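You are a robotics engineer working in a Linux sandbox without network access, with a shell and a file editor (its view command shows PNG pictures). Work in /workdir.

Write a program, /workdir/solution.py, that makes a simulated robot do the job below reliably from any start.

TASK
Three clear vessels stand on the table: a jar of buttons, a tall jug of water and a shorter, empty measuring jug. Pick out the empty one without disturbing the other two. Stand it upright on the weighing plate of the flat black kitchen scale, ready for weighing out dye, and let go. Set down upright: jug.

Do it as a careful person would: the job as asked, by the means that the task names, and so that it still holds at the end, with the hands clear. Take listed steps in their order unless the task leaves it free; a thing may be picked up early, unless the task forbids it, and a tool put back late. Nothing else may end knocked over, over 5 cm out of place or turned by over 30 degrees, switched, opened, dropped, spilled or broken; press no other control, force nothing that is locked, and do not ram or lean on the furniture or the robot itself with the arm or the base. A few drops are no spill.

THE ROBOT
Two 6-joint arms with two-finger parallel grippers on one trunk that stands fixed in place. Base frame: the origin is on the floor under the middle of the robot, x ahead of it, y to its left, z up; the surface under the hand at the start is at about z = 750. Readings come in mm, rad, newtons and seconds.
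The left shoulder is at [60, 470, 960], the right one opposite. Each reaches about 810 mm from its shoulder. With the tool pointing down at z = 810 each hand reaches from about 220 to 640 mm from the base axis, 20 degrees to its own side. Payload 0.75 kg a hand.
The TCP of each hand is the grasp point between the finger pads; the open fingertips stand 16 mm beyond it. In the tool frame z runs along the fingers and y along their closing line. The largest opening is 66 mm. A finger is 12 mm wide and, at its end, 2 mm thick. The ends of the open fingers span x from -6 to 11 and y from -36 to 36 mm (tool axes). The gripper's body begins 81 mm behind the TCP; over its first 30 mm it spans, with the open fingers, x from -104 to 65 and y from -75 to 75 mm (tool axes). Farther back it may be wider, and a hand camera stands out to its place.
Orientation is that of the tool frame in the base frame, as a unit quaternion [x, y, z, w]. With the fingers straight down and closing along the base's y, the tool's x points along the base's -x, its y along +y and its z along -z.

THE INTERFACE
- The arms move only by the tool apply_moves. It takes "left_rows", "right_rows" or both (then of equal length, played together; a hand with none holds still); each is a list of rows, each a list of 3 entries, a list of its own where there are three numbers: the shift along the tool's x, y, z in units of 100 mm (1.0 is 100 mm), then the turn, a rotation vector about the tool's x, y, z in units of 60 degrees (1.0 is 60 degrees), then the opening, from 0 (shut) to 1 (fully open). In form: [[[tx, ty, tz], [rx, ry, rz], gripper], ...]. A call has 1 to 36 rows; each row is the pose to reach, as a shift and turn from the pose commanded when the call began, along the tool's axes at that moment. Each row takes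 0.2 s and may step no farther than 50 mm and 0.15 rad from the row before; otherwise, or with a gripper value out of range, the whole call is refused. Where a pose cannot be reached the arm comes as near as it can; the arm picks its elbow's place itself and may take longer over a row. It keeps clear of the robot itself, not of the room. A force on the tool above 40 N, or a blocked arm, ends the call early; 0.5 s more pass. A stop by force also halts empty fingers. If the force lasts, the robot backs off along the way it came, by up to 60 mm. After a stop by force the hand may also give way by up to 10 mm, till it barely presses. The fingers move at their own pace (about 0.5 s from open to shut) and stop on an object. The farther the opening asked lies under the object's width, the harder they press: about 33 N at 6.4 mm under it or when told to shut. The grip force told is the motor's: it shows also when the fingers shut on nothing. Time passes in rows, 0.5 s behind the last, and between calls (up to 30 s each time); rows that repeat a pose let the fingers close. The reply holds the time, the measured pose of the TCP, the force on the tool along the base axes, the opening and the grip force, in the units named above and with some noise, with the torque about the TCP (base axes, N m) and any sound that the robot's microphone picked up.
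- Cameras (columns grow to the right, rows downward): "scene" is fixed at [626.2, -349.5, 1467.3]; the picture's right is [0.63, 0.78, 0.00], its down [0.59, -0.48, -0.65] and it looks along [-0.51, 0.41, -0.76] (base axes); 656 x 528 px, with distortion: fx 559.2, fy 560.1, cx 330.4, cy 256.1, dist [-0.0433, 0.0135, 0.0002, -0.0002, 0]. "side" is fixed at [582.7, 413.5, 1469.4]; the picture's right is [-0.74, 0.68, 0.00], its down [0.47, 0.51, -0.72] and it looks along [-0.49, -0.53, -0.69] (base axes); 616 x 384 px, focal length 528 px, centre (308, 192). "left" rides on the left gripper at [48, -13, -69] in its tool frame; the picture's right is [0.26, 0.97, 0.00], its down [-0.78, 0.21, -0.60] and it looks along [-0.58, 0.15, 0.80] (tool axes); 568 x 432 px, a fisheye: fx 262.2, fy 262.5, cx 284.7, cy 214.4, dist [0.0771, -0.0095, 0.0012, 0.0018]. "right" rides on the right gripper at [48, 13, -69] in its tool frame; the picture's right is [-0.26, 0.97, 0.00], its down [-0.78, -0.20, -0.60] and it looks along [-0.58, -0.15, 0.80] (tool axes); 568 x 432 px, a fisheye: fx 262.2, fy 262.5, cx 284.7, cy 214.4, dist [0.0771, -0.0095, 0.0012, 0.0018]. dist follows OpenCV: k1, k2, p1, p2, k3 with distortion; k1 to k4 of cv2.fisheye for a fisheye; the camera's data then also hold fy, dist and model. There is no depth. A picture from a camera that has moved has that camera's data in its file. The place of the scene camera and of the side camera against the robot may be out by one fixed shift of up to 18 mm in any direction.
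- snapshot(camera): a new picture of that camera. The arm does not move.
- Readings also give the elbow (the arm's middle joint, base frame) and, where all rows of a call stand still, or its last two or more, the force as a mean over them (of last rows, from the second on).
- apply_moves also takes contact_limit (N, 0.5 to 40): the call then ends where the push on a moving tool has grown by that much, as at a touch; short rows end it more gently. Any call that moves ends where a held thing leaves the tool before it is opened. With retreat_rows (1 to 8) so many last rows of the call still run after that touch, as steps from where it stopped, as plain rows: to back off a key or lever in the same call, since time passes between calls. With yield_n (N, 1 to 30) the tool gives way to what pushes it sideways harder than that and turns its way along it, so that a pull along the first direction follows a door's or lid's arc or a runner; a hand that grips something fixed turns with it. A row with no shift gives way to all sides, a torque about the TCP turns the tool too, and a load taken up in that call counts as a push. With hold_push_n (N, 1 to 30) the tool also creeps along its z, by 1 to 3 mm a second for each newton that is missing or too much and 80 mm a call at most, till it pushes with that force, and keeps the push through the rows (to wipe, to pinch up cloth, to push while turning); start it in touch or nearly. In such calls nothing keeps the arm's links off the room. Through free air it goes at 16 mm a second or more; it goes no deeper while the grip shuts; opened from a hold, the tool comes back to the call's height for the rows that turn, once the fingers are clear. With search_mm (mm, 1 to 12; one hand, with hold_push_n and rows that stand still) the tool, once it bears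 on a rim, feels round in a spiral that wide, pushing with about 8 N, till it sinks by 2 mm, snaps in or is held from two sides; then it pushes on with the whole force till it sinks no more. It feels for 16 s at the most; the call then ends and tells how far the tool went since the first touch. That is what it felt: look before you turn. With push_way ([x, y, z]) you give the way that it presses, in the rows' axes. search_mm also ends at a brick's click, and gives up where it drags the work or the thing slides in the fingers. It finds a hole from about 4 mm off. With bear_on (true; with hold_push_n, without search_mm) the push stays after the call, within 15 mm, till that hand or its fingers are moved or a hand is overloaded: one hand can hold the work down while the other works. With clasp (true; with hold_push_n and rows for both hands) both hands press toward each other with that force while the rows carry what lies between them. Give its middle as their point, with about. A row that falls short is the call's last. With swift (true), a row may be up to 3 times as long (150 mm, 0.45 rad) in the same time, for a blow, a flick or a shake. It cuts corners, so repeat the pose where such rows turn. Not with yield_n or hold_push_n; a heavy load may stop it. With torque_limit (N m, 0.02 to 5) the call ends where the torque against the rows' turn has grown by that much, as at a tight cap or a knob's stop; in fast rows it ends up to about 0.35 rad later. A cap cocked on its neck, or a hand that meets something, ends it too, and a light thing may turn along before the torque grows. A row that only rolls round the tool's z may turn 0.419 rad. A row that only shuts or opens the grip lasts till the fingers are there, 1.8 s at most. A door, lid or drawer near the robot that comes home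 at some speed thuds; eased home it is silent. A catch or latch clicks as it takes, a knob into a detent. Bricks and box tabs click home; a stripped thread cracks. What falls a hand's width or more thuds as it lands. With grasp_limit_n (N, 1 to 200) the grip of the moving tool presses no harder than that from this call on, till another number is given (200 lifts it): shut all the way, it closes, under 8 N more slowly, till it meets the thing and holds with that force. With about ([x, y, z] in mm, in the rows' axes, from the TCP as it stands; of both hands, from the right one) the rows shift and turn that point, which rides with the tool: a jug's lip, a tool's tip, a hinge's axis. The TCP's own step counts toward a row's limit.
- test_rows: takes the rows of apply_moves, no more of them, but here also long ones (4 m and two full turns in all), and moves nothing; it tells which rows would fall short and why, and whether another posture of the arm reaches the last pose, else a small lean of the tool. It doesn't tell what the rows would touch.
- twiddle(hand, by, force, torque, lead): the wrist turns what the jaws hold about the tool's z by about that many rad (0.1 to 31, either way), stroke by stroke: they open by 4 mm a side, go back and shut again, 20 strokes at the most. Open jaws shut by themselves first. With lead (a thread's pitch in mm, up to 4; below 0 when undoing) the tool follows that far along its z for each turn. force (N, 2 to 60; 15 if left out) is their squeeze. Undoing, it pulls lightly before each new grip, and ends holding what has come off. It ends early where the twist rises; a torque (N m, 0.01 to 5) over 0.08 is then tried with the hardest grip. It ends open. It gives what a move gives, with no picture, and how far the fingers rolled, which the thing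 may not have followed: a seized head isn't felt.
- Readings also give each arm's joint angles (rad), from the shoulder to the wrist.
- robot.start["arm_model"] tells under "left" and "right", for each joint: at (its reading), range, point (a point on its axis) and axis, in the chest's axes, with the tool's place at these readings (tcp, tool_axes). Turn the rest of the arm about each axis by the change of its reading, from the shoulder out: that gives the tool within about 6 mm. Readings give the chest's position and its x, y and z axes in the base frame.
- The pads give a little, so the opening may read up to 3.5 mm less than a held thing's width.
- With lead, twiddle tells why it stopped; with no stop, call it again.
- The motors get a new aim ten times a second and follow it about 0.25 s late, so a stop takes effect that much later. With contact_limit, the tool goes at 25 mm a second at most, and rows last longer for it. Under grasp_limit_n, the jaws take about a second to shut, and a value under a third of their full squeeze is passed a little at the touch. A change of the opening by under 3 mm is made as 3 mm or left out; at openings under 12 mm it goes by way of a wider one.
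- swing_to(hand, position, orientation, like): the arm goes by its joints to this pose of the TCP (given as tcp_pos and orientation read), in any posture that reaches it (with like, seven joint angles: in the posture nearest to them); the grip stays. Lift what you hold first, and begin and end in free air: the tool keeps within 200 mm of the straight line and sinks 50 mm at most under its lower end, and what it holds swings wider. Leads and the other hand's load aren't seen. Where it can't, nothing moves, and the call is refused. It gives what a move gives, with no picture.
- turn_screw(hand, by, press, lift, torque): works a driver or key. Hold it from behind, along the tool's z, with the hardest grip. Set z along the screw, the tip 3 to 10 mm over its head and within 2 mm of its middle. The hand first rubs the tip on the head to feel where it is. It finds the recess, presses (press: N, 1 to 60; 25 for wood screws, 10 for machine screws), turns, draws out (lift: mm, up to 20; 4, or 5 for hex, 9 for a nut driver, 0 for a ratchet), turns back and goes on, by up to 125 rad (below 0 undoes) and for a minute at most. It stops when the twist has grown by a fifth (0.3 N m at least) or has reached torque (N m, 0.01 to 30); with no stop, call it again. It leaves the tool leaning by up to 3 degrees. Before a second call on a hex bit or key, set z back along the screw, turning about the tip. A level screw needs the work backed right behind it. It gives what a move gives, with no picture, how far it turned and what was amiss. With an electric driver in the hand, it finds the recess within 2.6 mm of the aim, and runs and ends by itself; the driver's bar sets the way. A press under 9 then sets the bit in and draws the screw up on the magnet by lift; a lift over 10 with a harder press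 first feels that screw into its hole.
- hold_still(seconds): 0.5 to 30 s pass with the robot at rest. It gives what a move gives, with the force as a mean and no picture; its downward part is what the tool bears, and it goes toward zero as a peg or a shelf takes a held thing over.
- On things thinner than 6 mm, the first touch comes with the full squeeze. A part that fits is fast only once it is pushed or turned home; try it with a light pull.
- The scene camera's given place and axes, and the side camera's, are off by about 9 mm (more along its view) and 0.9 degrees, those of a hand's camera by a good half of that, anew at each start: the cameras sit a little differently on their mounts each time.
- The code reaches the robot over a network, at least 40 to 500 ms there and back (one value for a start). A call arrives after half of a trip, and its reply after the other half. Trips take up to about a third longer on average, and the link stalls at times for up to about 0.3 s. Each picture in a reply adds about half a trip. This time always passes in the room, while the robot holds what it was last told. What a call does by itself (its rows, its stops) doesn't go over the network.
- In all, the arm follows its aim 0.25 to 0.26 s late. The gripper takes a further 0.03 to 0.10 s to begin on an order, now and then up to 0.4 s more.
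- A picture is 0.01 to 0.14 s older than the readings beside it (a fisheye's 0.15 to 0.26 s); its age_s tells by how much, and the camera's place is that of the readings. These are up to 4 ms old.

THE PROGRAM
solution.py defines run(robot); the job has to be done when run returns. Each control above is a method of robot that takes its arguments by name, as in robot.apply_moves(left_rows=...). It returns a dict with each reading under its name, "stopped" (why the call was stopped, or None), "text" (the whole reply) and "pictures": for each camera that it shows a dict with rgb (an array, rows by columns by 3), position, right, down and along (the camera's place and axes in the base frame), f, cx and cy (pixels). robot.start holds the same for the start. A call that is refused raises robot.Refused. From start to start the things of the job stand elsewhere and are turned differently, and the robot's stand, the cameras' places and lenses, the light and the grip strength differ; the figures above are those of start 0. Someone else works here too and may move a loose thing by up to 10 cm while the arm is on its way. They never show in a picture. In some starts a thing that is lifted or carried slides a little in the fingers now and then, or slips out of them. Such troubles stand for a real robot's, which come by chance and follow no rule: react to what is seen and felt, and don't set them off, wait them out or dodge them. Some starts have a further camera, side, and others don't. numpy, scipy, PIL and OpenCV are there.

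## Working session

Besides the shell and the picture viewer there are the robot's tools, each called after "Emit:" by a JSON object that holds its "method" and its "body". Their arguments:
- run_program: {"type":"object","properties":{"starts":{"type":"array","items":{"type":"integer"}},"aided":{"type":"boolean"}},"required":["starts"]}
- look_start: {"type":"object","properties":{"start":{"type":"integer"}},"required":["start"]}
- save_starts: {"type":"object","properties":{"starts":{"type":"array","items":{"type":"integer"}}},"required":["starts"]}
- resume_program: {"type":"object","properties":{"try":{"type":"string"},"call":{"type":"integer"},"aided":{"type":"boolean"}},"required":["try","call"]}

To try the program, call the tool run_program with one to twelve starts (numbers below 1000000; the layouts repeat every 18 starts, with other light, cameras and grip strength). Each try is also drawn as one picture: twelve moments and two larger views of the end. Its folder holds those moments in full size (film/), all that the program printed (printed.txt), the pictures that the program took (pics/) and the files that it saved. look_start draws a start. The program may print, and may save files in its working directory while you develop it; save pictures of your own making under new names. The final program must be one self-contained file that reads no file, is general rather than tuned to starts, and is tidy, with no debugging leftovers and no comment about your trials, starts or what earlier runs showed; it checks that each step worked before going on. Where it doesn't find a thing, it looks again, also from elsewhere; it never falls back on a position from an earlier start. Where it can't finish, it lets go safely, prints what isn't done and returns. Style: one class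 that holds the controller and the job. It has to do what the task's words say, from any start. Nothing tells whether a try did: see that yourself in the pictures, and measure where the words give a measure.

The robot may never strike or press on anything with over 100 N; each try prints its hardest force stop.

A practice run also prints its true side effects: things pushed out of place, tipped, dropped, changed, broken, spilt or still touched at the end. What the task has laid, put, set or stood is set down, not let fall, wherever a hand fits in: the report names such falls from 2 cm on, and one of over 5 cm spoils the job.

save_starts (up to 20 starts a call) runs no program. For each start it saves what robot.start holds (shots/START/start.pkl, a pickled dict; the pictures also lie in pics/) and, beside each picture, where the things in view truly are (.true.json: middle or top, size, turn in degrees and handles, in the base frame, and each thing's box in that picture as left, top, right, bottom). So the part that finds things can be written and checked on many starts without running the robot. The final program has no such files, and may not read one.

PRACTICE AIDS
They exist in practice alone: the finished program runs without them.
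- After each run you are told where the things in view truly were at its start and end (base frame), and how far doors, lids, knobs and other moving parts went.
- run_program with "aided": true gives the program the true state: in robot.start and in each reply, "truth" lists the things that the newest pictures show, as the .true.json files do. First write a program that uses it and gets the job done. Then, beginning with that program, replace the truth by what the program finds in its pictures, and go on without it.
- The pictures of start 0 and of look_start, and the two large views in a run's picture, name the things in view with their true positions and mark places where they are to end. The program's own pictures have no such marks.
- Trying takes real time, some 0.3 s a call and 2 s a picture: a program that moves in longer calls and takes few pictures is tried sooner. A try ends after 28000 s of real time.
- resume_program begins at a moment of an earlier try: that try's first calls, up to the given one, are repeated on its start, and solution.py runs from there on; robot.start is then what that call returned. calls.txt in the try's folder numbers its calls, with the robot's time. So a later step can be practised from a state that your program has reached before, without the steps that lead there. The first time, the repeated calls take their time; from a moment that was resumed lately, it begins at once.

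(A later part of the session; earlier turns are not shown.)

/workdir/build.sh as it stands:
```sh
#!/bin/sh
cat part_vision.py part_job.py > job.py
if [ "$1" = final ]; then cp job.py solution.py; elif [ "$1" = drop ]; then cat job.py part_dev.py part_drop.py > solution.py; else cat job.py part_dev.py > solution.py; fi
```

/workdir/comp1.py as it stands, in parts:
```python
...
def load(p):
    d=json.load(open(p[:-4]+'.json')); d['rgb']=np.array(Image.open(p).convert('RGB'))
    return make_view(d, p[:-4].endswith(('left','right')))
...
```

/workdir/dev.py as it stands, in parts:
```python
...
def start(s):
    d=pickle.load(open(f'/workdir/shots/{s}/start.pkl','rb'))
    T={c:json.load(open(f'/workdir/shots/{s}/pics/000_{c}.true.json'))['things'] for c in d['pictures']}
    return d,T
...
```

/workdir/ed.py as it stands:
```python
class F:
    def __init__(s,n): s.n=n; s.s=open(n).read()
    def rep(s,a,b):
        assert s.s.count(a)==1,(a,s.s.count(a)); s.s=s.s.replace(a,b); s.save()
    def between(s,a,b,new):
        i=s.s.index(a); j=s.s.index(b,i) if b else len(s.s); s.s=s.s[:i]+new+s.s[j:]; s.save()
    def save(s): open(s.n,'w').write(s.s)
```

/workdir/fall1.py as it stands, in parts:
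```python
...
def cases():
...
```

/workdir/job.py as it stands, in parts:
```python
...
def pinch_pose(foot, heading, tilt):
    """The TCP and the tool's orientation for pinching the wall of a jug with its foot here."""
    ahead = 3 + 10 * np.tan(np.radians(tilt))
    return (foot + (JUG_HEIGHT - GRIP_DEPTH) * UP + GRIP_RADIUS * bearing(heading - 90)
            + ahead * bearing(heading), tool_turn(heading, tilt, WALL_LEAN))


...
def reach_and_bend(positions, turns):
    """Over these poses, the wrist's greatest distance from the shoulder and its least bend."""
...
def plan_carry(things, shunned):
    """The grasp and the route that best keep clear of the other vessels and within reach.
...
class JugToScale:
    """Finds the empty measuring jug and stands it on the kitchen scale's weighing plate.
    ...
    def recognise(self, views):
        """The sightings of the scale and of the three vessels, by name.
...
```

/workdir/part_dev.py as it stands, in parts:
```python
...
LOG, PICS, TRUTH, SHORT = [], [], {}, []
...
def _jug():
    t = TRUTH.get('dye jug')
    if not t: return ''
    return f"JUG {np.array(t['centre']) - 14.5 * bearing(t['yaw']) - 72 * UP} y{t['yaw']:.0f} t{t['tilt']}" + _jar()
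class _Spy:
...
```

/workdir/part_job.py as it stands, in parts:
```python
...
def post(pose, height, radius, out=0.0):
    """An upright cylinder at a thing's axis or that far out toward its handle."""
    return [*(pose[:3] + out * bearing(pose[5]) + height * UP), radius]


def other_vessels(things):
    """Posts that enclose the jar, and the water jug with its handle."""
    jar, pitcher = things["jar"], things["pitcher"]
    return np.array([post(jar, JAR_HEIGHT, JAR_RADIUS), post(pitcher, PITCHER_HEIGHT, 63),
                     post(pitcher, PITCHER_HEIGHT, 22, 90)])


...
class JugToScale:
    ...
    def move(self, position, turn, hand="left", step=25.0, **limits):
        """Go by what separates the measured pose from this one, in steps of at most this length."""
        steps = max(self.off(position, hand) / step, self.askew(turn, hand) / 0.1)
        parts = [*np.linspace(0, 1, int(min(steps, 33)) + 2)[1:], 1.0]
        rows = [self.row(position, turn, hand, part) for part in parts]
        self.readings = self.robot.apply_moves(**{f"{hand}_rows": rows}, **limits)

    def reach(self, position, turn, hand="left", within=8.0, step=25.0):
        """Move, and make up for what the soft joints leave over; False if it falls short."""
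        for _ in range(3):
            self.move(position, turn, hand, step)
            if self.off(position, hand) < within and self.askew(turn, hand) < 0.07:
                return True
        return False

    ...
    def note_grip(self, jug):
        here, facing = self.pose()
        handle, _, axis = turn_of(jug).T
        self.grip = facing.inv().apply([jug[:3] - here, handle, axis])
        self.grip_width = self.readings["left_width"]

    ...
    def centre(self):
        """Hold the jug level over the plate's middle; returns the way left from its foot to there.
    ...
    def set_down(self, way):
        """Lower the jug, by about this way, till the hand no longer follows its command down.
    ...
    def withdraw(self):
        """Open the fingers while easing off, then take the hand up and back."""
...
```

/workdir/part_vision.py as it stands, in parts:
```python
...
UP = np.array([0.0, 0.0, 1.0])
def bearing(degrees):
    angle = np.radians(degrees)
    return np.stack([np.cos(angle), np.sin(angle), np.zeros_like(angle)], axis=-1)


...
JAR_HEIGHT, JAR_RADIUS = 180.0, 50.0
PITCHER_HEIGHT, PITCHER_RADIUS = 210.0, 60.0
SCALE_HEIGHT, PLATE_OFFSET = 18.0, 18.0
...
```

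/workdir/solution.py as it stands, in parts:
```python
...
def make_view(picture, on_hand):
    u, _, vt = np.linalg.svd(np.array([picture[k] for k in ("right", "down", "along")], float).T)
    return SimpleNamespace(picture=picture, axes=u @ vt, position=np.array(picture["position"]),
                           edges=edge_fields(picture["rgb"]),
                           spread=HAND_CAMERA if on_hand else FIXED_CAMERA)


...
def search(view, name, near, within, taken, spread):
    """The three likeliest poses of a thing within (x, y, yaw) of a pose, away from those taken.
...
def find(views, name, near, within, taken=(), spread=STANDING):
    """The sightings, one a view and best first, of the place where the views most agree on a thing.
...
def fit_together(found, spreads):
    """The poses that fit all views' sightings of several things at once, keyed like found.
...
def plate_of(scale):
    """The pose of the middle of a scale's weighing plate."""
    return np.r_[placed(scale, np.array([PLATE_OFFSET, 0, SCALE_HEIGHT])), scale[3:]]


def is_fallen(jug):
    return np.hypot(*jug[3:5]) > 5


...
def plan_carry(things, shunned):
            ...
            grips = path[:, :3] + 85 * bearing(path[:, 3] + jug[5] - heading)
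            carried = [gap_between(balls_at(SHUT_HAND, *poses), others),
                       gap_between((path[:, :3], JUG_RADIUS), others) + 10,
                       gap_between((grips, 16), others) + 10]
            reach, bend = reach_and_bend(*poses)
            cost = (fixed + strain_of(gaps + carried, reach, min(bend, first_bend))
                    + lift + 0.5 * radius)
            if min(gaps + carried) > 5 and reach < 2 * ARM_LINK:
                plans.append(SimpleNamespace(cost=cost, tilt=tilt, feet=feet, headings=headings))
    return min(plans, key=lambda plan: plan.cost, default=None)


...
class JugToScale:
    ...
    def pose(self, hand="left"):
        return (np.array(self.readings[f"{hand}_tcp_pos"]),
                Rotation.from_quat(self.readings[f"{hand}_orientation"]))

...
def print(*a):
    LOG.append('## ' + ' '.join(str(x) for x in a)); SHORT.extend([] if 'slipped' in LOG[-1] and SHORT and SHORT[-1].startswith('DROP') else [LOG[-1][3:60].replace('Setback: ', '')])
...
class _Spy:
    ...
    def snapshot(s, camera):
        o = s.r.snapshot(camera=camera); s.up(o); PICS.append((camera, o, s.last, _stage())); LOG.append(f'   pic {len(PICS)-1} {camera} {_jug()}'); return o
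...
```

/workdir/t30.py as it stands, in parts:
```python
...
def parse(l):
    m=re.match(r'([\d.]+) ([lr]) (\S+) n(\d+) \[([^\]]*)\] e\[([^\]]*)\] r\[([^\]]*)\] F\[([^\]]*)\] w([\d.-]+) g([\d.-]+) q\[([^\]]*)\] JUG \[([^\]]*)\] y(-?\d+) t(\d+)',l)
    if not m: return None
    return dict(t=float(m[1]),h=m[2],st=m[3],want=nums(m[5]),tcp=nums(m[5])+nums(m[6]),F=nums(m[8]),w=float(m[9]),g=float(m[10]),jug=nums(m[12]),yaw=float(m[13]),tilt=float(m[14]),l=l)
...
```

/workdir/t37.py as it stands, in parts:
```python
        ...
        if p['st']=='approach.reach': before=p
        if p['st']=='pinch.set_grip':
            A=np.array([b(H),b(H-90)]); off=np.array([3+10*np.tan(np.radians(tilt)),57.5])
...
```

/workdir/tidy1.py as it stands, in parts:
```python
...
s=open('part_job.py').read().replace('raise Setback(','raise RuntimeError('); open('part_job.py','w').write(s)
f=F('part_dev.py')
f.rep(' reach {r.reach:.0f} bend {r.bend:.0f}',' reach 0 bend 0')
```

```bash
cd /workdir && ls runs/036_start144/pics | grep png | tr '\n' ' '; echo; cat runs/036_start144/pics/$(ls runs/036_start144/pics | grep json | sed -n 20p)
```

```text
000_left.png 000_right.png 000_scene.png 000_side.png 005_left.png 007_left.png 010_right.png 011_scene.png 012_side.png 017_left.png 018_left.png 020_left.png 027_left.png 029_left.png 030_right.png 031_scene.png 032_side.png 037_left.png 038_left.png 040_left.png 041_left.png 057_right.png 059_scene.png 060_side.png 064_right.png 065_scene.png 066_side.png 068_right.png 069_scene.png 070_side.png 072_right.png 073_scene.png 074_side.png 078_right.png 079_scene.png 080_side.png 095_left.png 097_left.png 098_right.png 099_scene.png 100_side.png 104_left.png 105_left.png 107_left.png 108_left.png 118_left.png 120_left.png 121_right.png 122_scene.png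 123_side.png 127_left.png 128_left.png 130_left.png 131_left.png 139_left.png 141_left.png 142_right.png 143_scene.png 144_side.png 148_left.png 149_left.png 151_left.png 152_left.png 160_left.png 162_left.png 163_right.png 164_scene.png 165_side.png 169_left.png 170_left.png 172_left.png 173_left.png 180_right.png 181_scene.png 182_side.png 185_right.png 186_scene.png 187_side.png 191_right.png 192_scene.png 193_side.png 197_right.png 198_scene.png 199_side.png 202_right.png 203_scene.png 204_side.png 207_right.png 208_scene.png 209_side.png 233_left.png 235_left.png 236_right.png 237_scene.png 238_side.png 
{"position": [408.7, 292.4, 974.3], "right": [0.8312, -0.5486, -0.0897], "down": [-0.0554, -0.2425, 0.9686], "along": [-0.5531, -0.8002, -0.232], "f": 262.2, "cx": 284.7, "cy": 214.4, "fy": 262.5, "dist": [0.0771, -0.0095, 0.0012, 0.0018], "model": "fisheye", "age_s": 0.197}
```

```bash
cd /workdir && cat > probe.py <<'EOF'
import numpy as np
def run(robot):
    T = {}
    for c in ("scene", "right"):
        for t in robot.snapshot(camera=c).get("truth", []): T[t["name"]] = t
    t = T["dye jug"]; a = np.radians(t["yaw"])
    print("t", robot.start["time"], "tcp", robot.start.get("left_tcp_pos"), "w", robot.start.get("left_width"), "F", robot.start.get("left_wrist_force"),
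          "jug mid-axis", np.round(np.array(t["centre"]) - 14.5 * np.array([np.cos(a), np.sin(a), 0]), 1), "yaw", t["yaw"], "tilt", t["tilt"], robot.start.get("stopped"))
EOF
cp probe.py solution.py
cat > off144.py <<'EOF'
import json, numpy as np, solution_v36 as S
from PIL import Image
np.set_printoptions(suppress=True, precision=1, linewidth=200)
D='runs/036_start144/pics/'
def V(n):
    p=json.load(open(D+n+'.json')); p['rgb']=np.array(Image.open(D+n+'.png').convert('RGB')); return S.make_view(p,'left' in n or 'right' in n)
scale=np.r_[320,-140,750,0,0,0.]
for g in (('057_right','059_scene','060_side'),('064_right','065_scene','066_side'),('068_right','069_scene','070_side'),('072_right','073_scene','074_side'),('078_right','079_scene','080_side')):
    vs=[V(n) for n in g]
    f={'scale':S.find(vs,'scale',scale,(130,130,30)),'jug':S.find(vs,'jug on black',np.r_[338,-140,812,0,0,-160.],(55,55,36),spread=S.HELD)}
    print(g[0],{k:[(vs.index(s.view),round(s.score,2),s.pose.round()) for s in v] for k,v in f.items() if k=='jug'},[(vs.index(s.view),round(s.score,2)) for s in f['scale']])
    f={k:[s for s in v if s.score>S.SURE] for k,v in f.items()}
    if all(f.values()):
        p=S.fit_together(f,{'jug on black':S.HELD}); print('    off',(p['jug']-S.plate_of(p['scale']))[:3],'tip',p['jug'][3:])
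EOF
sed -i 's/vs.index(s.view)/[id(x) for x in vs].index(id(s.view))/g' off144.py; python3 off144.py
```

```text
057_right {'jug': [(0, np.float64(0.54), array([ 328., -179.,  812.,   -7.,   -1., -130.]))]} [(0, np.float64(0.79)), (2, np.float64(0.65)), (1, np.float64(0.5))]
    off [ -4.6 -32.9  50.1] tip [  -7.5    1.6 -129. ]
064_right {'jug': [(0, np.float64(0.57), array([ 330., -173.,  812.,    0.,    3.,  -96.]))]} [(0, np.float64(0.78)), (2, np.float64(0.7)), (1, np.float64(0.48))]
    off [ -2.9 -27.8  48.5] tip [ -0.1   4.7 -95.8]
068_right {'jug': [(0, np.float64(0.58), array([ 332., -177.,  812.,   -0.,    3., -137.]))]} [(0, np.float64(0.83)), (2, np.float64(0.7)), (1, np.float64(0.47))]
    off [ -3.  -29.4  49. ] tip [   0.8    4.4 -137.7]
072_right {'jug': [(0, np.float64(0.59), array([ 329., -175.,  812.,    0.,    3., -140.]))]} [(0, np.float64(0.78)), (2, np.float64(0.7)), (1, np.float64(0.46))]
    off [ -8.  -28.   49.1] tip [   0.6    1.1 -140.7]
078_right {'jug': []} [(0, np.float64(0.79)), (2, np.float64(0.68)), (1, np.float64(0.47))]
```

Emit:
{"method": "resume_program", "body": {"try": "036_start144", "call": 65, "aided": true}}

```text
start 144: the program ran to its end; ended at 153 s after 2 calls; force stops 3, the hardest at 40 N; side effects: dye jug is still touched; picture: runs/038_start144/film.png
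truly, at the start (base frame, mm): dye jug middle [281.0, 172.0, 822.0], turned -177.0 degrees; kitchen scale pan top [338.0, -140.0, 768.0], turned -90.0 degrees; lid middle [340.0, 40.0, 917.0], turned -90.0 degrees; button jar middle [340.0, 40.0, 832.0], turned -90.0 degrees; kitchen scale middle [320.0, -140.0, 759.0], turned -90.0 degrees; kitchen scale tare button middle [234.0, -195.0, 769.0], slid to -0.0 (shut 0.0, open 2.0); button middle [328.0, 19.0, 757.0], turned -160.0 degrees; button middle [352.0, 19.0, 757.0], turned -110.0 degrees; button middle [340.0, 40.0, 757.0], turned 0.0 degrees; button middle [316.0, 40.0, 757.0], turned 150.0 degrees; button middle [364.0, 40.0, 757.0], turned -60.0 degrees; button middle [328.0, 61.0, 757.0], turned 100.0 degrees; button middle [352.0, 61.0, 757.0], turned 50.0 degrees; warp beam middle [533.0, -238.0, 764.0], turned to -0.0 degrees (shut 0.0, open -14.0); water jug middle [364.0, 420.0, 855.0], turned 0.0 degrees; row counter reset key middle [459.0, 180.0, 771.0], slid to -0.0 (shut 0.0, open 2.0)
truly, at the end (base frame, mm): dye jug middle [328.0, -157.0, 851.0], turned -144.0 degrees; kitchen scale pan top [338.0, -140.0, 768.0], turned -90.0 degrees; kitchen scale middle [320.0, -140.0, 759.0], turned -90.0 degrees; kitchen scale tare button middle [234.0, -195.0, 769.0], slid to -0.0 (shut 0.0, open 2.0); lid middle [340.0, 40.0, 917.0], turned -90.0 degrees; button jar middle [340.0, 40.0, 832.0], turned -90.0 degrees; button middle [328.0, 19.0, 757.0], turned -160.0 degrees; button middle [352.0, 19.0, 757.0], turned -110.0 degrees; button middle [315.0, 40.0, 757.0], turned 150.0 degrees; button middle [340.0, 40.0, 757.0], turned 0.0 degrees; button middle [364.0, 40.0, 757.0], turned -60.0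 degrees; button middle [328.0, 61.0, 757.0], turned 100.0 degrees; button middle [352.0, 61.0, 757.0], turned 50.0 degrees; warp beam middle [533.0, -238.0, 764.0], turned to -0.0 degrees (shut 0.0, open -14.0); warp beam wing nut middle [576.0, -69.0, 764.0], turned to 0.0 degrees (shut 0.0, open 180.0); grooved heddle bar middle [633.0, -262.0, 781.0], turned 166.0 degrees
truly, parts that move: kitchen scale tare button slides from 0 (shut) to 2 (open) mm: -0 at the start, -0 to -0 on the way, -0 at the end; warp beam turns from 0 (shut) to -14 (open) degrees: -0 at the start, -0 to -0 on the way, -0 at the end; row counter reset key slides from 0 (shut) to 2 (open) mm: -0 at the start, -0 to -0 on the way, -0 at the end; warp beam wing nut turns from 0 (shut) to 180 (open) degrees: 0 at the start, 0 to 0 on the way, 0 at the end; row counter count key slides from 0 (shut) to 2 (open) mm: -0 at the start, -0 to -0 on the way, -0 at the end
t 151.9 tcp [290.5, -158.6, 907.4] w 3.8 F [0.2, 5.5, 0.0] jug mid-axis [ 339.7 -148.5  851. ] yaw -144.0 tilt 7 stopped in row 5 (left hand): the force on the tool passed its limit at 40 N (the readings are from after the stop); the commanded pose is now the measured one
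```

Emit:
{"method": "resume_program", "body": {"try": "036_start144", "call": 79, "aided": true}}

```text
start 144: the program ran to its end; ended at 171 s after 2 calls; force stops 1, the hardest at 40 N; side effects: none; picture: runs/039_start144/film.png
truly, at the start (base frame, mm): dye jug middle [281.0, 172.0, 822.0], turned -177.0 degrees; kitchen scale pan top [338.0, -140.0, 768.0], turned -90.0 degrees; lid middle [340.0, 40.0, 917.0], turned -90.0 degrees; button jar middle [340.0, 40.0, 832.0], turned -90.0 degrees; kitchen scale middle [320.0, -140.0, 759.0], turned -90.0 degrees; kitchen scale tare button middle [234.0, -195.0, 769.0], slid to -0.0 (shut 0.0, open 2.0); button middle [328.0, 19.0, 757.0], turned -160.0 degrees; button middle [352.0, 19.0, 757.0], turned -110.0 degrees; button middle [340.0, 40.0, 757.0], turned 0.0 degrees; button middle [316.0, 40.0, 757.0], turned 150.0 degrees; button middle [364.0, 40.0, 757.0], turned -60.0 degrees; button middle [328.0, 61.0, 757.0], turned 100.0 degrees; button middle [352.0, 61.0, 757.0], turned 50.0 degrees; warp beam middle [533.0, -238.0, 764.0], turned to -0.0 degrees (shut 0.0, open -14.0); water jug middle [364.0, 420.0, 855.0], turned 0.0 degrees; row counter reset key middle [459.0, 180.0, 771.0], slid to -0.0 (shut 0.0, open 2.0)
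truly, at the end (base frame, mm): dye jug middle [337.0, -168.0, 840.0], turned -148.0 degrees; kitchen scale pan top [338.0, -140.0, 768.0], turned -90.0 degrees; lid middle [340.0, 40.0, 917.0], turned -90.0 degrees; button jar middle [340.0, 40.0, 832.0], turned -90.0 degrees; kitchen scale middle [320.0, -140.0, 759.0], turned -90.0 degrees; kitchen scale tare button middle [234.0, -195.0, 769.0], slid to -0.0 (shut 0.0, open 2.0); button middle [328.0, 19.0, 757.0], turned -160.0 degrees; button middle [352.0, 19.0, 757.0], turned -110.0 degrees; button middle [315.0, 40.0, 757.0], turned 150.0 degrees; button middle [340.0, 40.0, 757.0], turned 0.0 degrees; button middle [364.0, 40.0, 757.0], turned -60.0 degrees; button middle [328.0, 61.0, 757.0], turned 100.0 degrees; button middle [352.0, 61.0, 757.0], turned 50.0 degrees; warp beam middle [533.0, -238.0, 764.0], turned to -0.0 degrees (shut 0.0, open -14.0); warp beam wing nut middle [576.0, -69.0, 764.0], turned to 0.0 degrees (shut 0.0, open 180.0); row counter reset key middle [459.0, 180.0, 771.0], slid to -0.0 (shut 0.0, open 2.0)
truly, parts that move: kitchen scale tare button slides from 0 (shut) to 2 (open) mm: -0 at the start, -0 to -0 on the way, -0 at the end; warp beam turns from 0 (shut) to -14 (open) degrees: -0 at the start, -0 to -0 on the way, -0 at the end; row counter reset key slides from 0 (shut) to 2 (open) mm: -0 at the start, -0 to -0 on the way, -0 at the end; warp beam wing nut turns from 0 (shut) to 180 (open) degrees: 0 at the start, 0 to 0 on the way, 0 at the end; row counter count key slides from 0 (shut) to 2 (open) mm: -0 at the start, -0 to -0 on the way, -0 at the end
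t 170.5 tcp [296.3, -115.9, 1010.6] w 65.5 F [16.8, -31.5, 5.8] jug mid-axis [ 349.3 -160.3  840. ] yaw -148.0 tilt 0 None
```

```bash
cd /workdir && cat > off144b.py <<'EOF'
import json, numpy as np, solution_v36 as S
from PIL import Image
from scipy.spatial.transform import Rotation
np.set_printoptions(suppress=True, precision=0, linewidth=200)
D='runs/036_start144/pics/'
def V(n):
    p=json.load(open(D+n+'.json')); p['rgb']=np.array(Image.open(D+n+'.png').convert('RGB')); return S.make_view(p,'left' in n or 'right' in n)
J=S.JugToScale.__new__(S.JugToScale); J.upset_at=None
import pickle; out=[]
for g in (('027_left','029_left','030_right','031_scene','032_side'),('095_left','097_left','098_right','099_scene','100_side')):
    T=S.fit_together(J.recognise([V(n) for n in g]),{}); out.append(T)
    print({k:v[[0,1,2,5]] for k,v in T.items()})
    p=S.plan_carry(T,[]); plate=S.plate_of(T['scale'])[:3]
    print(p.cost,p.tilt,p.headings,p.feet[0]); print([np.array(S.reach_and_bend(*S.pinch_pose(f[None],np.array([h]),p.tilt))) for f,h in zip(p.feet,p.headings)])
pickle.dump(out,open('T144.pkl','wb'))
EOF
python3 off144b.py
```

```text
{'jug': array([ 364.,  146.,  750., -179.]), 'jar': array([333.,  33., 752.,   4.]), 'pitcher': array([336., 412., 749.,  -5.]), 'scale': array([ 309., -151.,  748.,   -1.])}
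641.0029674422674 40.0 [-135. -113.  -91.  -69.  -73.  -78.  -84.  -90.] [364. 146. 835.]
[array([420.,  78.]), array([433.,  69.]), array([460.,  50.]), array([499.,  36.]), array([538.,  41.]), array([559.,  45.]), array([561.,  46.]), array([558.,  43.])]
{'jug': array([ 352., -158.,  769., -150.]), 'jar': array([346.,  44., 750.,   9.]), 'pitcher': array([346., 425., 750.,   0.]), 'scale': array([ 324., -138.,  749.,   -0.])}
407.55762092008837 40.0 [-115.  -93.] [ 352. -158.  805.]
[array([581.,  62.]), array([552.,  43.])]
```

```bash
cd /workdir && cat > part_probe.py <<'EOF'


def run(robot):
    try:
        J = JugToScale(_Spy(robot)); J.fixed_cameras = ['scene', 'side']
        J.things = dict(jug=np.r_[364., 146, 750, 0, 0, -179], jar=np.r_[333., 33, 752, 0, 0, 0], pitcher=np.r_[336., 412, 749, 0, 0, 0], scale=np.r_[309., -151, 748, 0, 0, -1])
        J.opening['left'] = 0.0
        for c in ('scene', 'right'): J.robot.snapshot(c)
        t = TRUTH['dye jug']; LOG.append(f"start {np.round(robot.start['left_tcp_pos'])} w{robot.start['left_width']} F{robot.start['left_wrist_force']} q{np.round(robot.start['left_joint angles'], 2).tolist()} {_jug()} {robot.start.get('stopped')}")
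        J.note_grip(np.r_[np.array(t['centre']) - 14.5 * bearing(t['yaw']) - 72 * UP, 0, 0, t['yaw']])
        J.set_down(J.centre()); J.withdraw()
        for c in ('scene', 'right'): J.robot.snapshot(c)
    finally:
        LOG.append('TRUE ' + _jug())
        open('log.txt', 'w').write('\n'.join(LOG) + '\n'); builtins.print(LOG[-1])
EOF
cat part_vision.py part_job.py part_dev.py part_probe.py > solution.py
```

```text
(no output)
```

Emit:
{"method": "resume_program", "body": {"try": "036_start144", "call": 45, "aided": true}}

```text
start 144: the program ran to its end; ended at 155 s after 27 calls; force stops 0; side effects: none; picture: runs/040_start144/film.png
truly, at the start (base frame, mm): dye jug middle [281.0, 172.0, 822.0], turned -177.0 degrees; kitchen scale pan top [338.0, -140.0, 768.0], turned -90.0 degrees; lid middle [340.0, 40.0, 917.0], turned -90.0 degrees; button jar middle [340.0, 40.0, 832.0], turned -90.0 degrees; kitchen scale middle [320.0, -140.0, 759.0], turned -90.0 degrees; kitchen scale tare button middle [234.0, -195.0, 769.0], slid to -0.0 (shut 0.0, open 2.0); button middle [328.0, 19.0, 757.0], turned -160.0 degrees; button middle [352.0, 19.0, 757.0], turned -110.0 degrees; button middle [340.0, 40.0, 757.0], turned 0.0 degrees; button middle [316.0, 40.0, 757.0], turned 150.0 degrees; button middle [364.0, 40.0, 757.0], turned -60.0 degrees; button middle [328.0, 61.0, 757.0], turned 100.0 degrees; button middle [352.0, 61.0, 757.0], turned 50.0 degrees; warp beam middle [533.0, -238.0, 764.0], turned to -0.0 degrees (shut 0.0, open -14.0); water jug middle [364.0, 420.0, 855.0], turned 0.0 degrees; row counter reset key middle [459.0, 180.0, 771.0], slid to -0.0 (shut 0.0, open 2.0)
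truly, at the end (base frame, mm): dye jug middle [328.0, -150.0, 840.0], turned -144.0 degrees; kitchen scale pan top [338.0, -140.0, 768.0], turned -90.0 degrees; lid middle [340.0, 40.0, 917.0], turned -90.0 degrees; button jar middle [340.0, 40.0, 832.0], turned -90.0 degrees; kitchen scale middle [320.0, -140.0, 759.0], turned -90.0 degrees; kitchen scale tare button middle [234.0, -195.0, 769.0], slid to -0.0 (shut 0.0, open 2.0); button middle [328.0, 19.0, 757.0], turned -160.0 degrees; button middle [352.0, 19.0, 757.0], turned -110.0 degrees; button middle [315.0, 40.0, 757.0], turned 150.0 degrees; button middle [340.0, 40.0, 757.0], turned 0.0 degrees; button middle [364.0, 40.0, 757.0], turned -60.0 degrees; button middle [328.0, 61.0, 757.0], turned 100.0 degrees; button middle [352.0, 61.0, 757.0], turned 50.0 degrees; warp beam middle [533.0, -238.0, 764.0], turned to -0.0 degrees (shut 0.0, open -14.0); grooved heddle bar middle [633.0, -262.0, 781.0], turned 166.0 degrees; warp beam wing nut middle [576.0, -69.0, 764.0], turned to 0.0 degrees (shut 0.0, open 180.0)
truly, parts that move: kitchen scale tare button slides from 0 (shut) to 2 (open) mm: -0 at the start, -0 to -0 on the way, -0 at the end; warp beam turns from 0 (shut) to -14 (open) degrees: -0 at the start, -0 to -0 on the way, -0 at the end; row counter reset key slides from 0 (shut) to 2 (open) mm: -0 at the start, -0 to -0 on the way, -0 at the end; warp beam wing nut turns from 0 (shut) to 180 (open) degrees: 0 at the start, 0 to 0 on the way, 0 at the end; row counter count key slides from 0 (shut) to 2 (open) mm: -0 at the start, -0 to -0 on the way, -0 at the end
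TRUE JUG [ 339.7 -141.5  768. ] y-144 t0
```

```bash
cd /workdir && grep -v "^   pic" runs/040_start144/log.txt | grep -v "   find" | sed -E 's/ +/ /g; s/\[ /[/g; s/\.([] ])/\1/g' | cut -c1-240
```

```text
start [273 -164 941] w4.1 F[3.7, -1.8, 4.7] q[1.19, 0.74, 0.0, 0.98, 0.28, 0.75, -0.55] JUG [327.7 -164.5 817 ] y-144 t7 None
 fit_together [0.0s] scale [306.9 -150.8 747.9 0 -0 0.8] jug [319.9 -184.7 818.7 -7.8 1.1 -129 ]
 held_jug_and_plate [1.2s] off [-5 -34.1 52.9] tip [-7.8 1.1]
130.9 l centre.reach n3 [276 -147 934] e[-0.6 1.4 -4.4] r[0.3 0.4 0.1] F[-9 26 -4] w4.1 g32.9 q[0.8 0.9 0.2 0.9 -0.5] JUG [330.7 -138.5 806 ] y-144 t2 
 held_jug_and_plate [1.0s] None
134.9 r centre.watch_scale.reach n5 [437 -276 1086] e[-2.2 -3.1 5.1] r[0.1 -0.5 -0.5] F[-20 -8 -11] w66.0 g0.1 q[0.3 1.1 0.2 1.8 -1.9] JUG [330.7 -138.5 806 ] y-144 t2 
 fit_together [0.0s] scale [315.2 -148.4 747.9 0 -0 0.1] jug [329.5 -147.9 807.8 0.3 -0.1 -138.3]
 held_jug_and_plate [1.1s] off [-3.7 0.5 41.9] tip [0.3 -0.1]
138.6 l set_down n3 [279 -146 920] e[-2.9 -1.3 3.1] r[0 -0.2 -0.1] F[-3 4 2] w4.1 g33.1 q[0.8 0.9 0.2 0.9 -0.5] JUG [331.7 -140.5 799 ] y-144 t2 
140.0 l set_down n3 [279 -146 913] e[1 -1.5 2.8] r[-0.3 -0.2 -0 ] F[0 -5 6] w4.1 g33.0 q[0.8 0.9 0.2 0.9 -0.5] JUG [335.7 -141.5 792 ] y-144 t2 
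141.4 l set_down n3 [279 -146 906] e[0.4 0.5 -2.4] r[0.2 -0 -0.1] F[-5 8 1] w4.1 g32.6 q[0.8 1 0.2 0.8 -0.5] JUG [334.7 -138.5 780 ] y-144 t2 
142.8 l set_down n3 [279 -146 897] e[0.2 -0.3 1.3] r[0.3 0.2 -0.1] F[1 -5 5] w4.1 g33.5 q[0.8 1 0.2 0.8 -0.5] JUG [334.7 -139.5 775 ] y-144 t2 
143.9 l set_down n2 [279 -146 894] e[0.6 0.4 -1.1] r[-0 0 0.2] F[4 -8 6] w4.1 g32.7 q[0.8 1 0.2 0.8 -0.5] JUG [334.7 -139.5 769 ] y-144 t2 
145.1 l set_down n2 [279 -146 889] e[1.2 -0.6 3.5] r[-0.2 -0 0.2] F[1 -4 6] w4.1 g33.3 q[0.8 1 0.2 0.8 -0.5] JUG [335.7 -140.5 769 ] y-144 t2 
146.4 l set_down n2 [279 -146 889] e[1.5 -1.7 3.9] r[-0.8 -0.3 0.3] F[9 -18 12] w4.1 g33.1 q[0.8 1 0.2 0.8 -0.5] JUG [335.7 -141.5 769 ] y-144 t2 
147.6 l set_down n2 [279 -146 889] e[-0 -1.7 3.8] r[-0.9 -0.4 -0.7] F[8 -19 12] w4.1 g33.2 q[0.8 1 0.2 0.8 -0.5] JUG [335.9 -142.7 770 ] y-145 t2 
149.4 l withdraw n5 [278 -148 904] e[-2.2 5.8 -17.7] r[2 0.9 -0.1] F[-8 20 -4] w65.5 g0.1 q[0.8 1 0.2 0.8 -0.5] JUG [339.7 -141.5 768 ] y-144 t0 
151.3 l withdraw.reach n6 [278 -148 952] e[-0.9 0.9 -25 ] r[2.5 1 -0 ] F[-0 2 -8] w65.5 g0.0 q[0.8 0.9 0.2 1 -0.5] JUG [339.7 -141.5 768 ] y-144 t0 
152.7 l withdraw.reach n3 [278 -148 952] e[0.1 -1.2 6.5] r[-0.8 -0.4 0.2] F[13 -32 4] w65.5 g0.1 q[0.7 0.9 0.2 0.9 -0.5] JUG [339.7 -141.5 768 ] y-144 t0 
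154.5 l withdraw.reach n5 [280 -98 1017] e[-0.3 -2 3.4] r[-0.8 -0.7 0.1] F[10 -25 4] w65.5 g0.1 q[0.5 1.1 0.2 1 -0.5] JUG [339.7 -141.5 768 ] y-144 t0 
TRUE JUG [339.7 -141.5 768 ] y-144 t0
```

```bash
cd /workdir && cat > part_probe.py <<'EOF'


def run(robot):
    J = JugToScale(robot); J.opening['left'] = 0.0
    p, R = J.pose(); out = []
    up = p + [0, 8, 30]
    J.reach(up, R, within=5, step=10)
    for name, far in (('near', 0), ('far', -14)):
        for step in (15, 10, 5, 2.5):
            row = []
            for rep in range(3):
                J.reach(up + [0, far - 12, 0], R, within=5, step=10)
                J.move(up + [0, far + 12, 0], R, step=step)
                r = J.readings
                row.append(f"{'STOP' if r['stopped'] else 'ok'} |F|{np.linalg.norm(r['left_wrist_force']):.0f} e{np.round(J.pose()[0] - up - [0, far + 12, 0])[1:].astype(int).tolist()}")
            out.append(f"{name} step {step} elbow {r['left_joint angles'][3]:.2f}: " + ' | '.join(row))
    print('\n'.join(out))
EOF
cat part_vision.py part_job.py part_probe.py > solution.py
```

```text
(no output)
```

Emit:
{"method": "resume_program", "body": {"try": "036_start144", "call": 45, "aided": true}}

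```text
start 144: the program ran to its end; ended at 261 s after 75 calls; force stops 0; side effects: dye jug is still touched; picture: runs/041_start144/film.png
truly, at the start (base frame, mm): dye jug middle [281.0, 172.0, 822.0], turned -177.0 degrees; kitchen scale pan top [338.0, -140.0, 768.0], turned -90.0 degrees; lid middle [340.0, 40.0, 917.0], turned -90.0 degrees; button jar middle [340.0, 40.0, 832.0], turned -90.0 degrees; kitchen scale middle [320.0, -140.0, 759.0], turned -90.0 degrees; kitchen scale tare button middle [234.0, -195.0, 769.0], slid to -0.0 (shut 0.0, open 2.0); button middle [328.0, 19.0, 757.0], turned -160.0 degrees; button middle [352.0, 19.0, 757.0], turned -110.0 degrees; button middle [340.0, 40.0, 757.0], turned 0.0 degrees; button middle [316.0, 40.0, 757.0], turned 150.0 degrees; button middle [364.0, 40.0, 757.0], turned -60.0 degrees; button middle [328.0, 61.0, 757.0], turned 100.0 degrees; button middle [352.0, 61.0, 757.0], turned 50.0 degrees; warp beam middle [533.0, -238.0, 764.0], turned to -0.0 degrees (shut 0.0, open -14.0); water jug middle [364.0, 420.0, 855.0], turned 0.0 degrees; row counter reset key middle [459.0, 180.0, 771.0], slid to -0.0 (shut 0.0, open 2.0)
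truly, at the end (base frame, mm): dye jug middle [314.0, -182.0, 885.0], turned -146.0 degrees; kitchen scale pan top [338.0, -140.0, 768.0], turned -90.0 degrees; kitchen scale tare button middle [234.0, -195.0, 769.0], slid to -0.0 (shut 0.0, open 2.0); kitchen scale middle [320.0, -140.0, 759.0], turned -90.0 degrees; lid middle [340.0, 40.0, 917.0], turned -90.0 degrees; button jar middle [340.0, 40.0, 832.0], turned -90.0 degrees; button middle [328.0, 19.0, 757.0], turned -160.0 degrees; button middle [352.0, 19.0, 757.0], turned -110.0 degrees; button middle [315.0, 40.0, 757.0], turned 150.0 degrees; button middle [340.0, 40.0, 757.0], turned 0.0 degrees; button middle [328.0, 61.0, 757.0], turned 100.0 degrees; button middle [352.0, 61.0, 757.0], turned 50.0 degrees; warp beam middle [533.0, -238.0, 764.0], turned to -0.0 degrees (shut 0.0, open -14.0); warp beam wing nut middle [576.0, -69.0, 764.0], turned to 0.0 degrees (shut 0.0, open 180.0); grooved heddle bar middle [633.0, -262.0, 781.0], turned 166.0 degrees; warp thread middle [676.0, -306.0, 773.0]
truly, parts that move: kitchen scale tare button slides from 0 (shut) to 2 (open) mm: -0 at the start, -0 to -0 on the way, -0 at the end; warp beam turns from 0 (shut) to -14 (open) degrees: -0 at the start, -0 to -0 on the way, -0 at the end; row counter reset key slides from 0 (shut) to 2 (open) mm: -0 at the start, -0 to -0 on the way, -0 at the end; warp beam wing nut turns from 0 (shut) to 180 (open) degrees: 0 at the start, 0 to 0 on the way, 0 at the end
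near step 15 elbow 1.05: ok |F|32 e[-2, -28] | ok |F|33 e[-3, -26] | ok |F|32 e[-4, -27]
near step 10 elbow 1.06: ok |F|33 e[-3, -29] | ok |F|32 e[0, -32] | ok |F|31 e[-2, -26]
near step 5 elbow 1.04: ok |F|31 e[-2, -26] | ok |F|31 e[-2, -26] | ok |F|32 e[-3, -26]
near step 2.5 elbow 1.05: ok |F|32 e[-2, -26] | ok |F|32 e[-2, -30] | ok |F|32 e[-3, -25]
far step 15 elbow 0.95: ok |F|35 e[-2, -27] | ok |F|35 e[-3, -28] | ok |F|33 e[-2, -27]
far step 10 elbow 0.94: ok |F|34 e[-3, -26] | ok |F|35 e[-2, -28] | ok |F|35 e[-3, -27]
far step 5 elbow 0.95: ok |F|35 e[-2, -26] | ok |F|34 e[-2, -27] | ok |F|35 e[-2, -27]
far step 2.5 elbow 0.94: ok |F|36 e[-3, -28] | ok |F|35 e[-3, -26] | ok |F|35 e[-3, -27]
```

```bash
cd /workdir && cat > slides2.py <<'EOF'
import glob,re
n=0; rows=[]
for f in sorted(glob.glob('runs/*/log.txt')):
    txt=open(f).read()
    src=open(f.replace('log.txt','solution.py')).read()
    L=[l for l in txt.split('\n') if not l.startswith('   ')]
    i=0
    while i<len(L):
        if 'pinch.set_grip' in L[i] or re.search(r' l (pinch|grasp)\S*set_grip',L[i]):
            seq=[]; j=i; drop=False
            while j<len(L) and (j==i or re.search(r' l (carry|centre|set_down)',L[j]) or L[j].startswith('DROP') or ' r centre' in L[j]):
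                if L[j].startswith('DROP'): drop=True
                m=re.search(r' l (\w+).* w([\d.]+) g([\d.]+)',L[j])
                if m:
                    t=re.search(r'JUG \[([^\]]*)\] y(-?\d+) t(\d+)',L[j])
                    seq.append((m[1][0:2],float(m[2]),float(m[3]),t and (round(float(t[1].split()[2])),int(t[3]))))
                j+=1
            if not drop and len(seq)>1 and seq[0][1]>1 and all(s[2]>12 for s in seq):
                n+=1; w=[s[1] for s in seq if s[0] in('pi','ca')]
                if min(w)<w[0]-2.5 or min(w)<4.5: rows.append((f[5:-8],' '.join(f"{s[1]}"+(f"({s[3][0]-750},{s[3][1]})" if s[3] and k<4 else '') for k,s in enumerate(seq) if s[0]!='se')[:150]))
            i=j
        else: i+=1
print(n,len(rows))
for r in rows: print(*r)
EOF
python3 slides2.py
```

```text
76 40
005_start0 3.1(2,3) 3.1(51,3) 3.1(70,2) 3.1(73,3) 2.9 2.9 2.9 2.9 2.9 2.9 2.6 2.6 2.6 2.6
007_start21 9.1(4,4) 4.2(54,7) 4.2(70,7) 4.2(76,7) 4.2 4.2 4.2 4.2 4.2 4.2 4.2 4.2 4.2
007_start22 5.0(2,2) 5.0(55,4) 5.0(72,1) 5.0(86,1) 5.0 3.9 3.9 3.9 3.9 3.9 3.9 3.9 3.9 3.9 3.9 3.9 3.9 3.9
008_start20 8.4(1,1) 7.8(74,2) 7.8(98,6) 3.0(92,14) 3.0 3.0 2.7 2.4 2.4 2.4 2.4 2.4
008_start21 9.1(3,3) 0.0(0,0) 0.0(0,0)
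008_start23 7.6(2,2) 7.6(74,3) 5.2(93,11) 4.8(105,14) 4.8 4.8 4.8 4.8 4.8 4.8 4.8 4.8
008_start25 4.0(1,0) 3.7(43,1) 3.7(60,4) 3.7(63,6) 3.7 3.7 3.7 3.7 3.7 3.7 3.7 3.7 3.7
010_start28 8.0(2,2) 4.2(78,8) 4.2(99,11) 4.2(92,10) 4.2 4.2 4.2 3.4 3.4 3.4 3.4 3.4 3.4 3.4
010_start29 2.7(6,6) 2.7(54,7) 2.7(71,7) 2.6(57,5) 2.6 2.6 2.6 2.6 2.6 2.6 2.6 2.6
010_start30 3.4(2,2) 3.4(49,1) 3.4(65,2) 3.4(57,2) 3.4 3.4 3.4 3.4 3.4 3.4 3.4 3.4
010_start31 8.6(3,3) 4.6(79,11) 4.6(95,12) 4.6(102,12) 4.6 4.6 4.6 4.6 4.6 4.6 4.6 4.6 4.6
010_start32 7.8(2,2) 6.5(82,4) 3.4(102,12) 3.1(93,11) 3.1 3.1 3.1 3.1 3.1 3.1 3.1 3.1 3.1
011_start36 4.5(3,3) 4.3(59,4) 4.3(74,4) 4.3(78,3) 4.3 4.3 4.3 4.3 4.2 4.2 4.2 4.2 4.2 4.2 4.2 4.2 4.2 4.2
011_start40 3.7(3,3) 3.7(59,4) 3.7(73,2) 3.1(87,4) 3.1 3.1 3.1 3.1 3.1 3.1 2.7 2.7 2.7 2.7 2.7
011_start47 2.6(4,4) 2.6(50,5) 2.6(69,6) 2.6(58,5) 2.6 2.6 2.6 2.6 2.6 2.6 2.6 2.6 2.6 2.6
011_start75 10.7(3,3) 10.5(71,5) 10.5(90,2) 0.0(1,1)
011_start75 5.9(2,1) 5.2(60,1) 5.2(83,2) 3.8(77,7) 3.8 3.4 3.4 3.4 3.4 3.4 3.4 3.4 3.4 3.4 3.4
013_start102 2.7(4,4) 2.7(52,5) 2.7(68,2) 2.7(68,2) 2.7 2.7 2.7 2.7 2.7 2.7 2.7 2.7
013_start110 7.6(5,6) 5.1(74,10) 5.1(101,14) 5.1(92,13) 4.6 4.6 4.6 4.6 4.5 4.0 3.4 3.4 3.4 3.4 3.4 3.1
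014_start110 6.8(6,8) 6.6(75,6) 6.6(91,8) 6.6(97,9) 2.7 2.7 2.7 2.5 2.5 2.5 2.2 2.2 2.2 2.2 2.2
015_start110 3.1(11,9) 2.9(78,9) 2.9(90,7) 2.9(102,7) 2.5 2.7 2.7 2.7 2.7 2.7 2.7 2.4 2.4
015_start200 7.7(2,2) 7.3(75,3) 3.5(90,11) 3.1(94,10) 3.1 2.9 2.9 2.6 2.6 2.6 2.6 2.6 2.6
015_start203 4.6(4,4) 4.3(57,4) 3.3(67,5) 3.3(76,8) 3.3 3.3 3.3 3.3 3.3 3.3 3.3 3.3 3.3 3.3
015_start204 6.3(3,6) 3.9(73,12) 3.9(87,13) 3.9(100,13) 3.6 3.6 3.6 3.6 3.6 3.6 3.6 3.6 3.6
015_start205 2.6(1,1) 2.6(56,3) 2.6(71,1) 2.6(75,2) 2.6 2.6 2.6 2.6 2.6 2.6 2.6 2.6
015_start57 10.6(1,1) 0.0(0,0) 0.0(0,0)
016_start102 4.1(3,3) 3.9(51,4) 3.9(68,1) 3.9(59,1) 4.1 4.1 3.9 3.9 3.9 3.9 3.9 3.9
016_start110 3.6(8,9) 3.4(60,6) 3.4(76,9) 3.4(91,10) 3.4 3.4 3.4 3.4 3.4 3.4 3.4 3.4
016_start208 7.9(1,1) 3.8(78,7) 3.7(99,10) 3.7(90,9) 3.7 3.7 3.7 3.7 3.7 3.7 3.7 3.1 3.1 3.1 3.1 3.1 3.1
016_start209 3.4(3,3) 3.4(46,2) 3.4(64,2) 3.4(54,2) 3.4 3.4 3.4 3.4 3.4 3.4 3.4 3.4
016_start210 4.2(2,1) 4.1(49,3) 4.1(66,1) 4.2(59,1) 4.2 4.2 4.2 4.2 4.2 4.2 4.2 4.1 4.1 4.2 4.2
026_start222 9.0(5,7) 8.8(82,8) 8.8(106,11) 8.8(93,9) 8.8 4.5 4.3 4.3 4.3 4.3 4.3 4.3 4.3 4.3 4.3 4.3
028_start230 6.6(6,5) 3.5(67,6) 3.5(86,6) 3.5(104,7) 3.5 3.5 3.5 2.7 2.3 2.3 2.3 2.3 2.3 2.3
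029_start237 7.1(2,1) 0.0(0,0) 0.0(0,0)
029_start237 7.1(2,2) 5.4(52,4) 4.8(76,3) 4.8(85,3) 3.7 3.7 3.7 3.7 3.7 3.7 3.7 3.7 3.7 3.7 3.7 3.7 3.7 3.7
030_start235 9.9(1,0) 2.7(17,25) 2.3(29,27) 0.0(0,0) 0.0
031_start236 9.7(4,3) 2.8(59,8) 2.8(70,6) 2.8(72,7) 2.8 2.8 2.8 2.8 2.5 2.5 2.5 2.5 2.5 2.5
033_start226 3.3(4,5) 3.3(61,6) 3.3(75,5) 3.3(89,6) 3.3 3.3 3.3 3.3 3.3 3.3 3.3 3.3 3.3 3.3
035_start229 7.8(4,4) 4.0(80,10) 3.8(90,9) 3.8(103,10) 3.8 3.8 3.8 3.8 3.8 3.8 3.8
037_start144 6.7(2,2) 2.4(43,4) 2.4(59,2) 0.0(0,0)
```

```bash
cd /workdir && ./build.sh final && sed -e 's/SimpleNamespace(cost=cost, tilt=tilt,/SimpleNamespace(cost=cost, gap=min(gaps+carried), reach=reach, bend=min(bend,first_bend), tilt=tilt,/' solution.py > jobx.py && cat > plans3.py <<'EOF'
import glob,re,sys,pickle,numpy as np, jobx as N
np.set_printoptions(suppress=True, precision=0, linewidth=220)
seen=set(); cases=[('144',pickle.load(open('T144.pkl','rb'))[0])]
for f in sorted(glob.glob('runs/0[1-3]*/log.txt')):
    for l in open(f):
        if 'fit_together' in l and 'pitcher' in l:
            T={k:np.array(v.split(),float) for k,v in re.findall(r'(\w+) \[([^\]]*)\]',l.split('s]',1)[1])}
            k=int(f.split('start')[1].split('/')[0])%18
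            if k not in seen and not N.is_fallen(T['jug']): seen.add(k); cases.append((k,T))
            break
for k,T in cases:
    o=[]
    for e in (555,540):
        N.EASY_REACH=e; a=N.plan_carry(T,[]); o.append(np.r_[a.tilt,a.headings[0],a.gap,a.reach,a.bend,a.feet[0,2]-750])
    print(k,T['jug'][[0,1,5]],*o)
EOF
echo "tilt heading gap reach bend lift"; python3 plans3.py
```

```text
tilt heading gap reach bend lift
144 [ 364.  146. -179.] [  40. -135.   30.  561.   36.   85.] [  45. -135.   26.  549.   28.   85.]
8 [291. 217.  90.] [ 45. -80.  26. 574.  17.  85.] [ 50. -75.  19. 563.  12.  85.]
9 [289. 195.  74.] [ 40. -95.  32. 559.  24.  85.] [ 45. -95.  28. 546.  18.  85.]
10 [276. 269.  78.] [ 40. -90.  29. 552.  24.  85.] [ 45. -90.  27. 540.  17.  85.]
11 [340. 298. 132.] [ 20. -50.  32. 553.  28.  55.] [ 25. -45.  25. 541.  22.  55.]
12 [259. 302.  -4.] [ 20. -15.  33. 555.  40.  55.] [ 25. -15.  26. 543.  35.  55.]
13 [271. 262. -20.] [ 40. -25.  33. 557.  20.  85.] [ 45. -30.  26. 544.  13.  85.]
14 [340. 297. -61.] [ 40. -60.  33. 548.  15.  85.] [ 40. -60.  33. 548.  15.  85.]
16 [256. 255. -92.] [ 50. -85.  18. 566.  13.  85.] [ 50. -85.  18. 566.  13.  85.]
17 [290. 243. -21.] [ 40. -30.  35. 561.  20.  85.] [ 45. -25.  27. 549.  13.  85.]
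3 [250. 153.  25.] [ 50.  20.  20. 579.  12.  85.] [ 50.  20.  20. 579.  12.  85.]
0 [ 296.  174. -179.] [  40. -135.   28.  559.   32.   85.] [  45. -135.   24.  546.   25.   85.]
1 [287. 191. -83.] [ 50. -80.  20. 580.  12.  85.] [ 50. -80.  20. 580.  12.  85.]
4 [ 337.  260. -139.] [ 30.  30.  21. 573.  46.  70.] [ 35.  30.  16. 560.  38.  70.]
15 [394. 200. -60.] [ 50. -60.  19. 564.  13.  85.] [ 50. -60.  19. 564.  13.  85.]
2 [273. 205.  46.] [  40. -110.   32.  557.   27.   85.] [  45. -110.   27.  545.   20.   85.]
5 [346. 279.  12.] [ 35.   0.  26. 556.  27.  70.] [ 40.   0.  33. 547.  22.  85.]
6 [ 351.  244. -183.] [ 45. -10.  28. 559.  16.  85.] [ 45.   0.  25. 550.  18.  85.]
7 [271. 236.  -1.] [ 25. -10.  26. 554.  35.  55.] [ 30. -10.  34. 546.  31.  70.]
```

```bash
cd /workdir && python3 - <<'EOF'
from ed import F
F('part_vision.py').rep("PITCHER_HEIGHT, PITCHER_RADIUS = 210.0, 60.0", "PITCHER_HEIGHT, PITCHER_RADIUS = 210.0, 63.0")
F('part_job.py').rep('''    return np.array([post(jar, JAR_HEIGHT, JAR_RADIUS), post(pitcher, PITCHER_HEIGHT, 63),
                     post(pitcher, PITCHER_HEIGHT, 22, 90)])''', '''    return np.array([post(jar, JAR_HEIGHT, JAR_RADIUS),
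                     post(pitcher, PITCHER_HEIGHT, PITCHER_RADIUS),
                     post(pitcher, PITCHER_HEIGHT, 22, 90)])''')
EOF
./build.sh final; diff solution_v36.py solution.py; awk 'length>100' solution.py; grep -c -E "truth|pickle|open\(" solution.py; python3 -c "import solution" && cp solution.py solution_v42.py && tail -28 solution.py
```

```text
46c46
< PITCHER_HEIGHT, PITCHER_RADIUS = 210.0, 60.0
---
> PITCHER_HEIGHT, PITCHER_RADIUS = 210.0, 63.0
528c528,529
<     return np.array([post(jar, JAR_HEIGHT, JAR_RADIUS), post(pitcher, PITCHER_HEIGHT, 63),
---
>     return np.array([post(jar, JAR_HEIGHT, JAR_RADIUS),
>                      post(pitcher, PITCHER_HEIGHT, PITCHER_RADIUS),
0
            self.pinch(*pinch_pose(self.things["jug"][:3], heading, plan.tilt), heading)
            self.carry(plan)
            self.set_down(self.centre())
        self.check_hold()
        self.upset_at = None

    def run(self):
        self.set_grip(0.0)
        self.empty_width = self.readings["left_width"]
        self.set_grip(1.0)
        for attempts_left in range(self.ATTEMPTS, -1, -1):
            try:
                self.survey()
                if self.jug_is_on_plate():
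                    print("Done: the empty jug stands on the weighing plate.")
                    return
                if attempts_left:
                    self.move_jug()
            except (RuntimeError, self.robot.Refused) as setback:
                print(f"Setback: {setback}.")
                if self.holding():
                    self.set_down((TABLE_Z - self.held_jug()[2]) * UP)
            self.withdraw()
        print("Not done: the empty jug is not seen standing on the weighing plate.")


def run(robot):
    JugToScale(robot).run()
```

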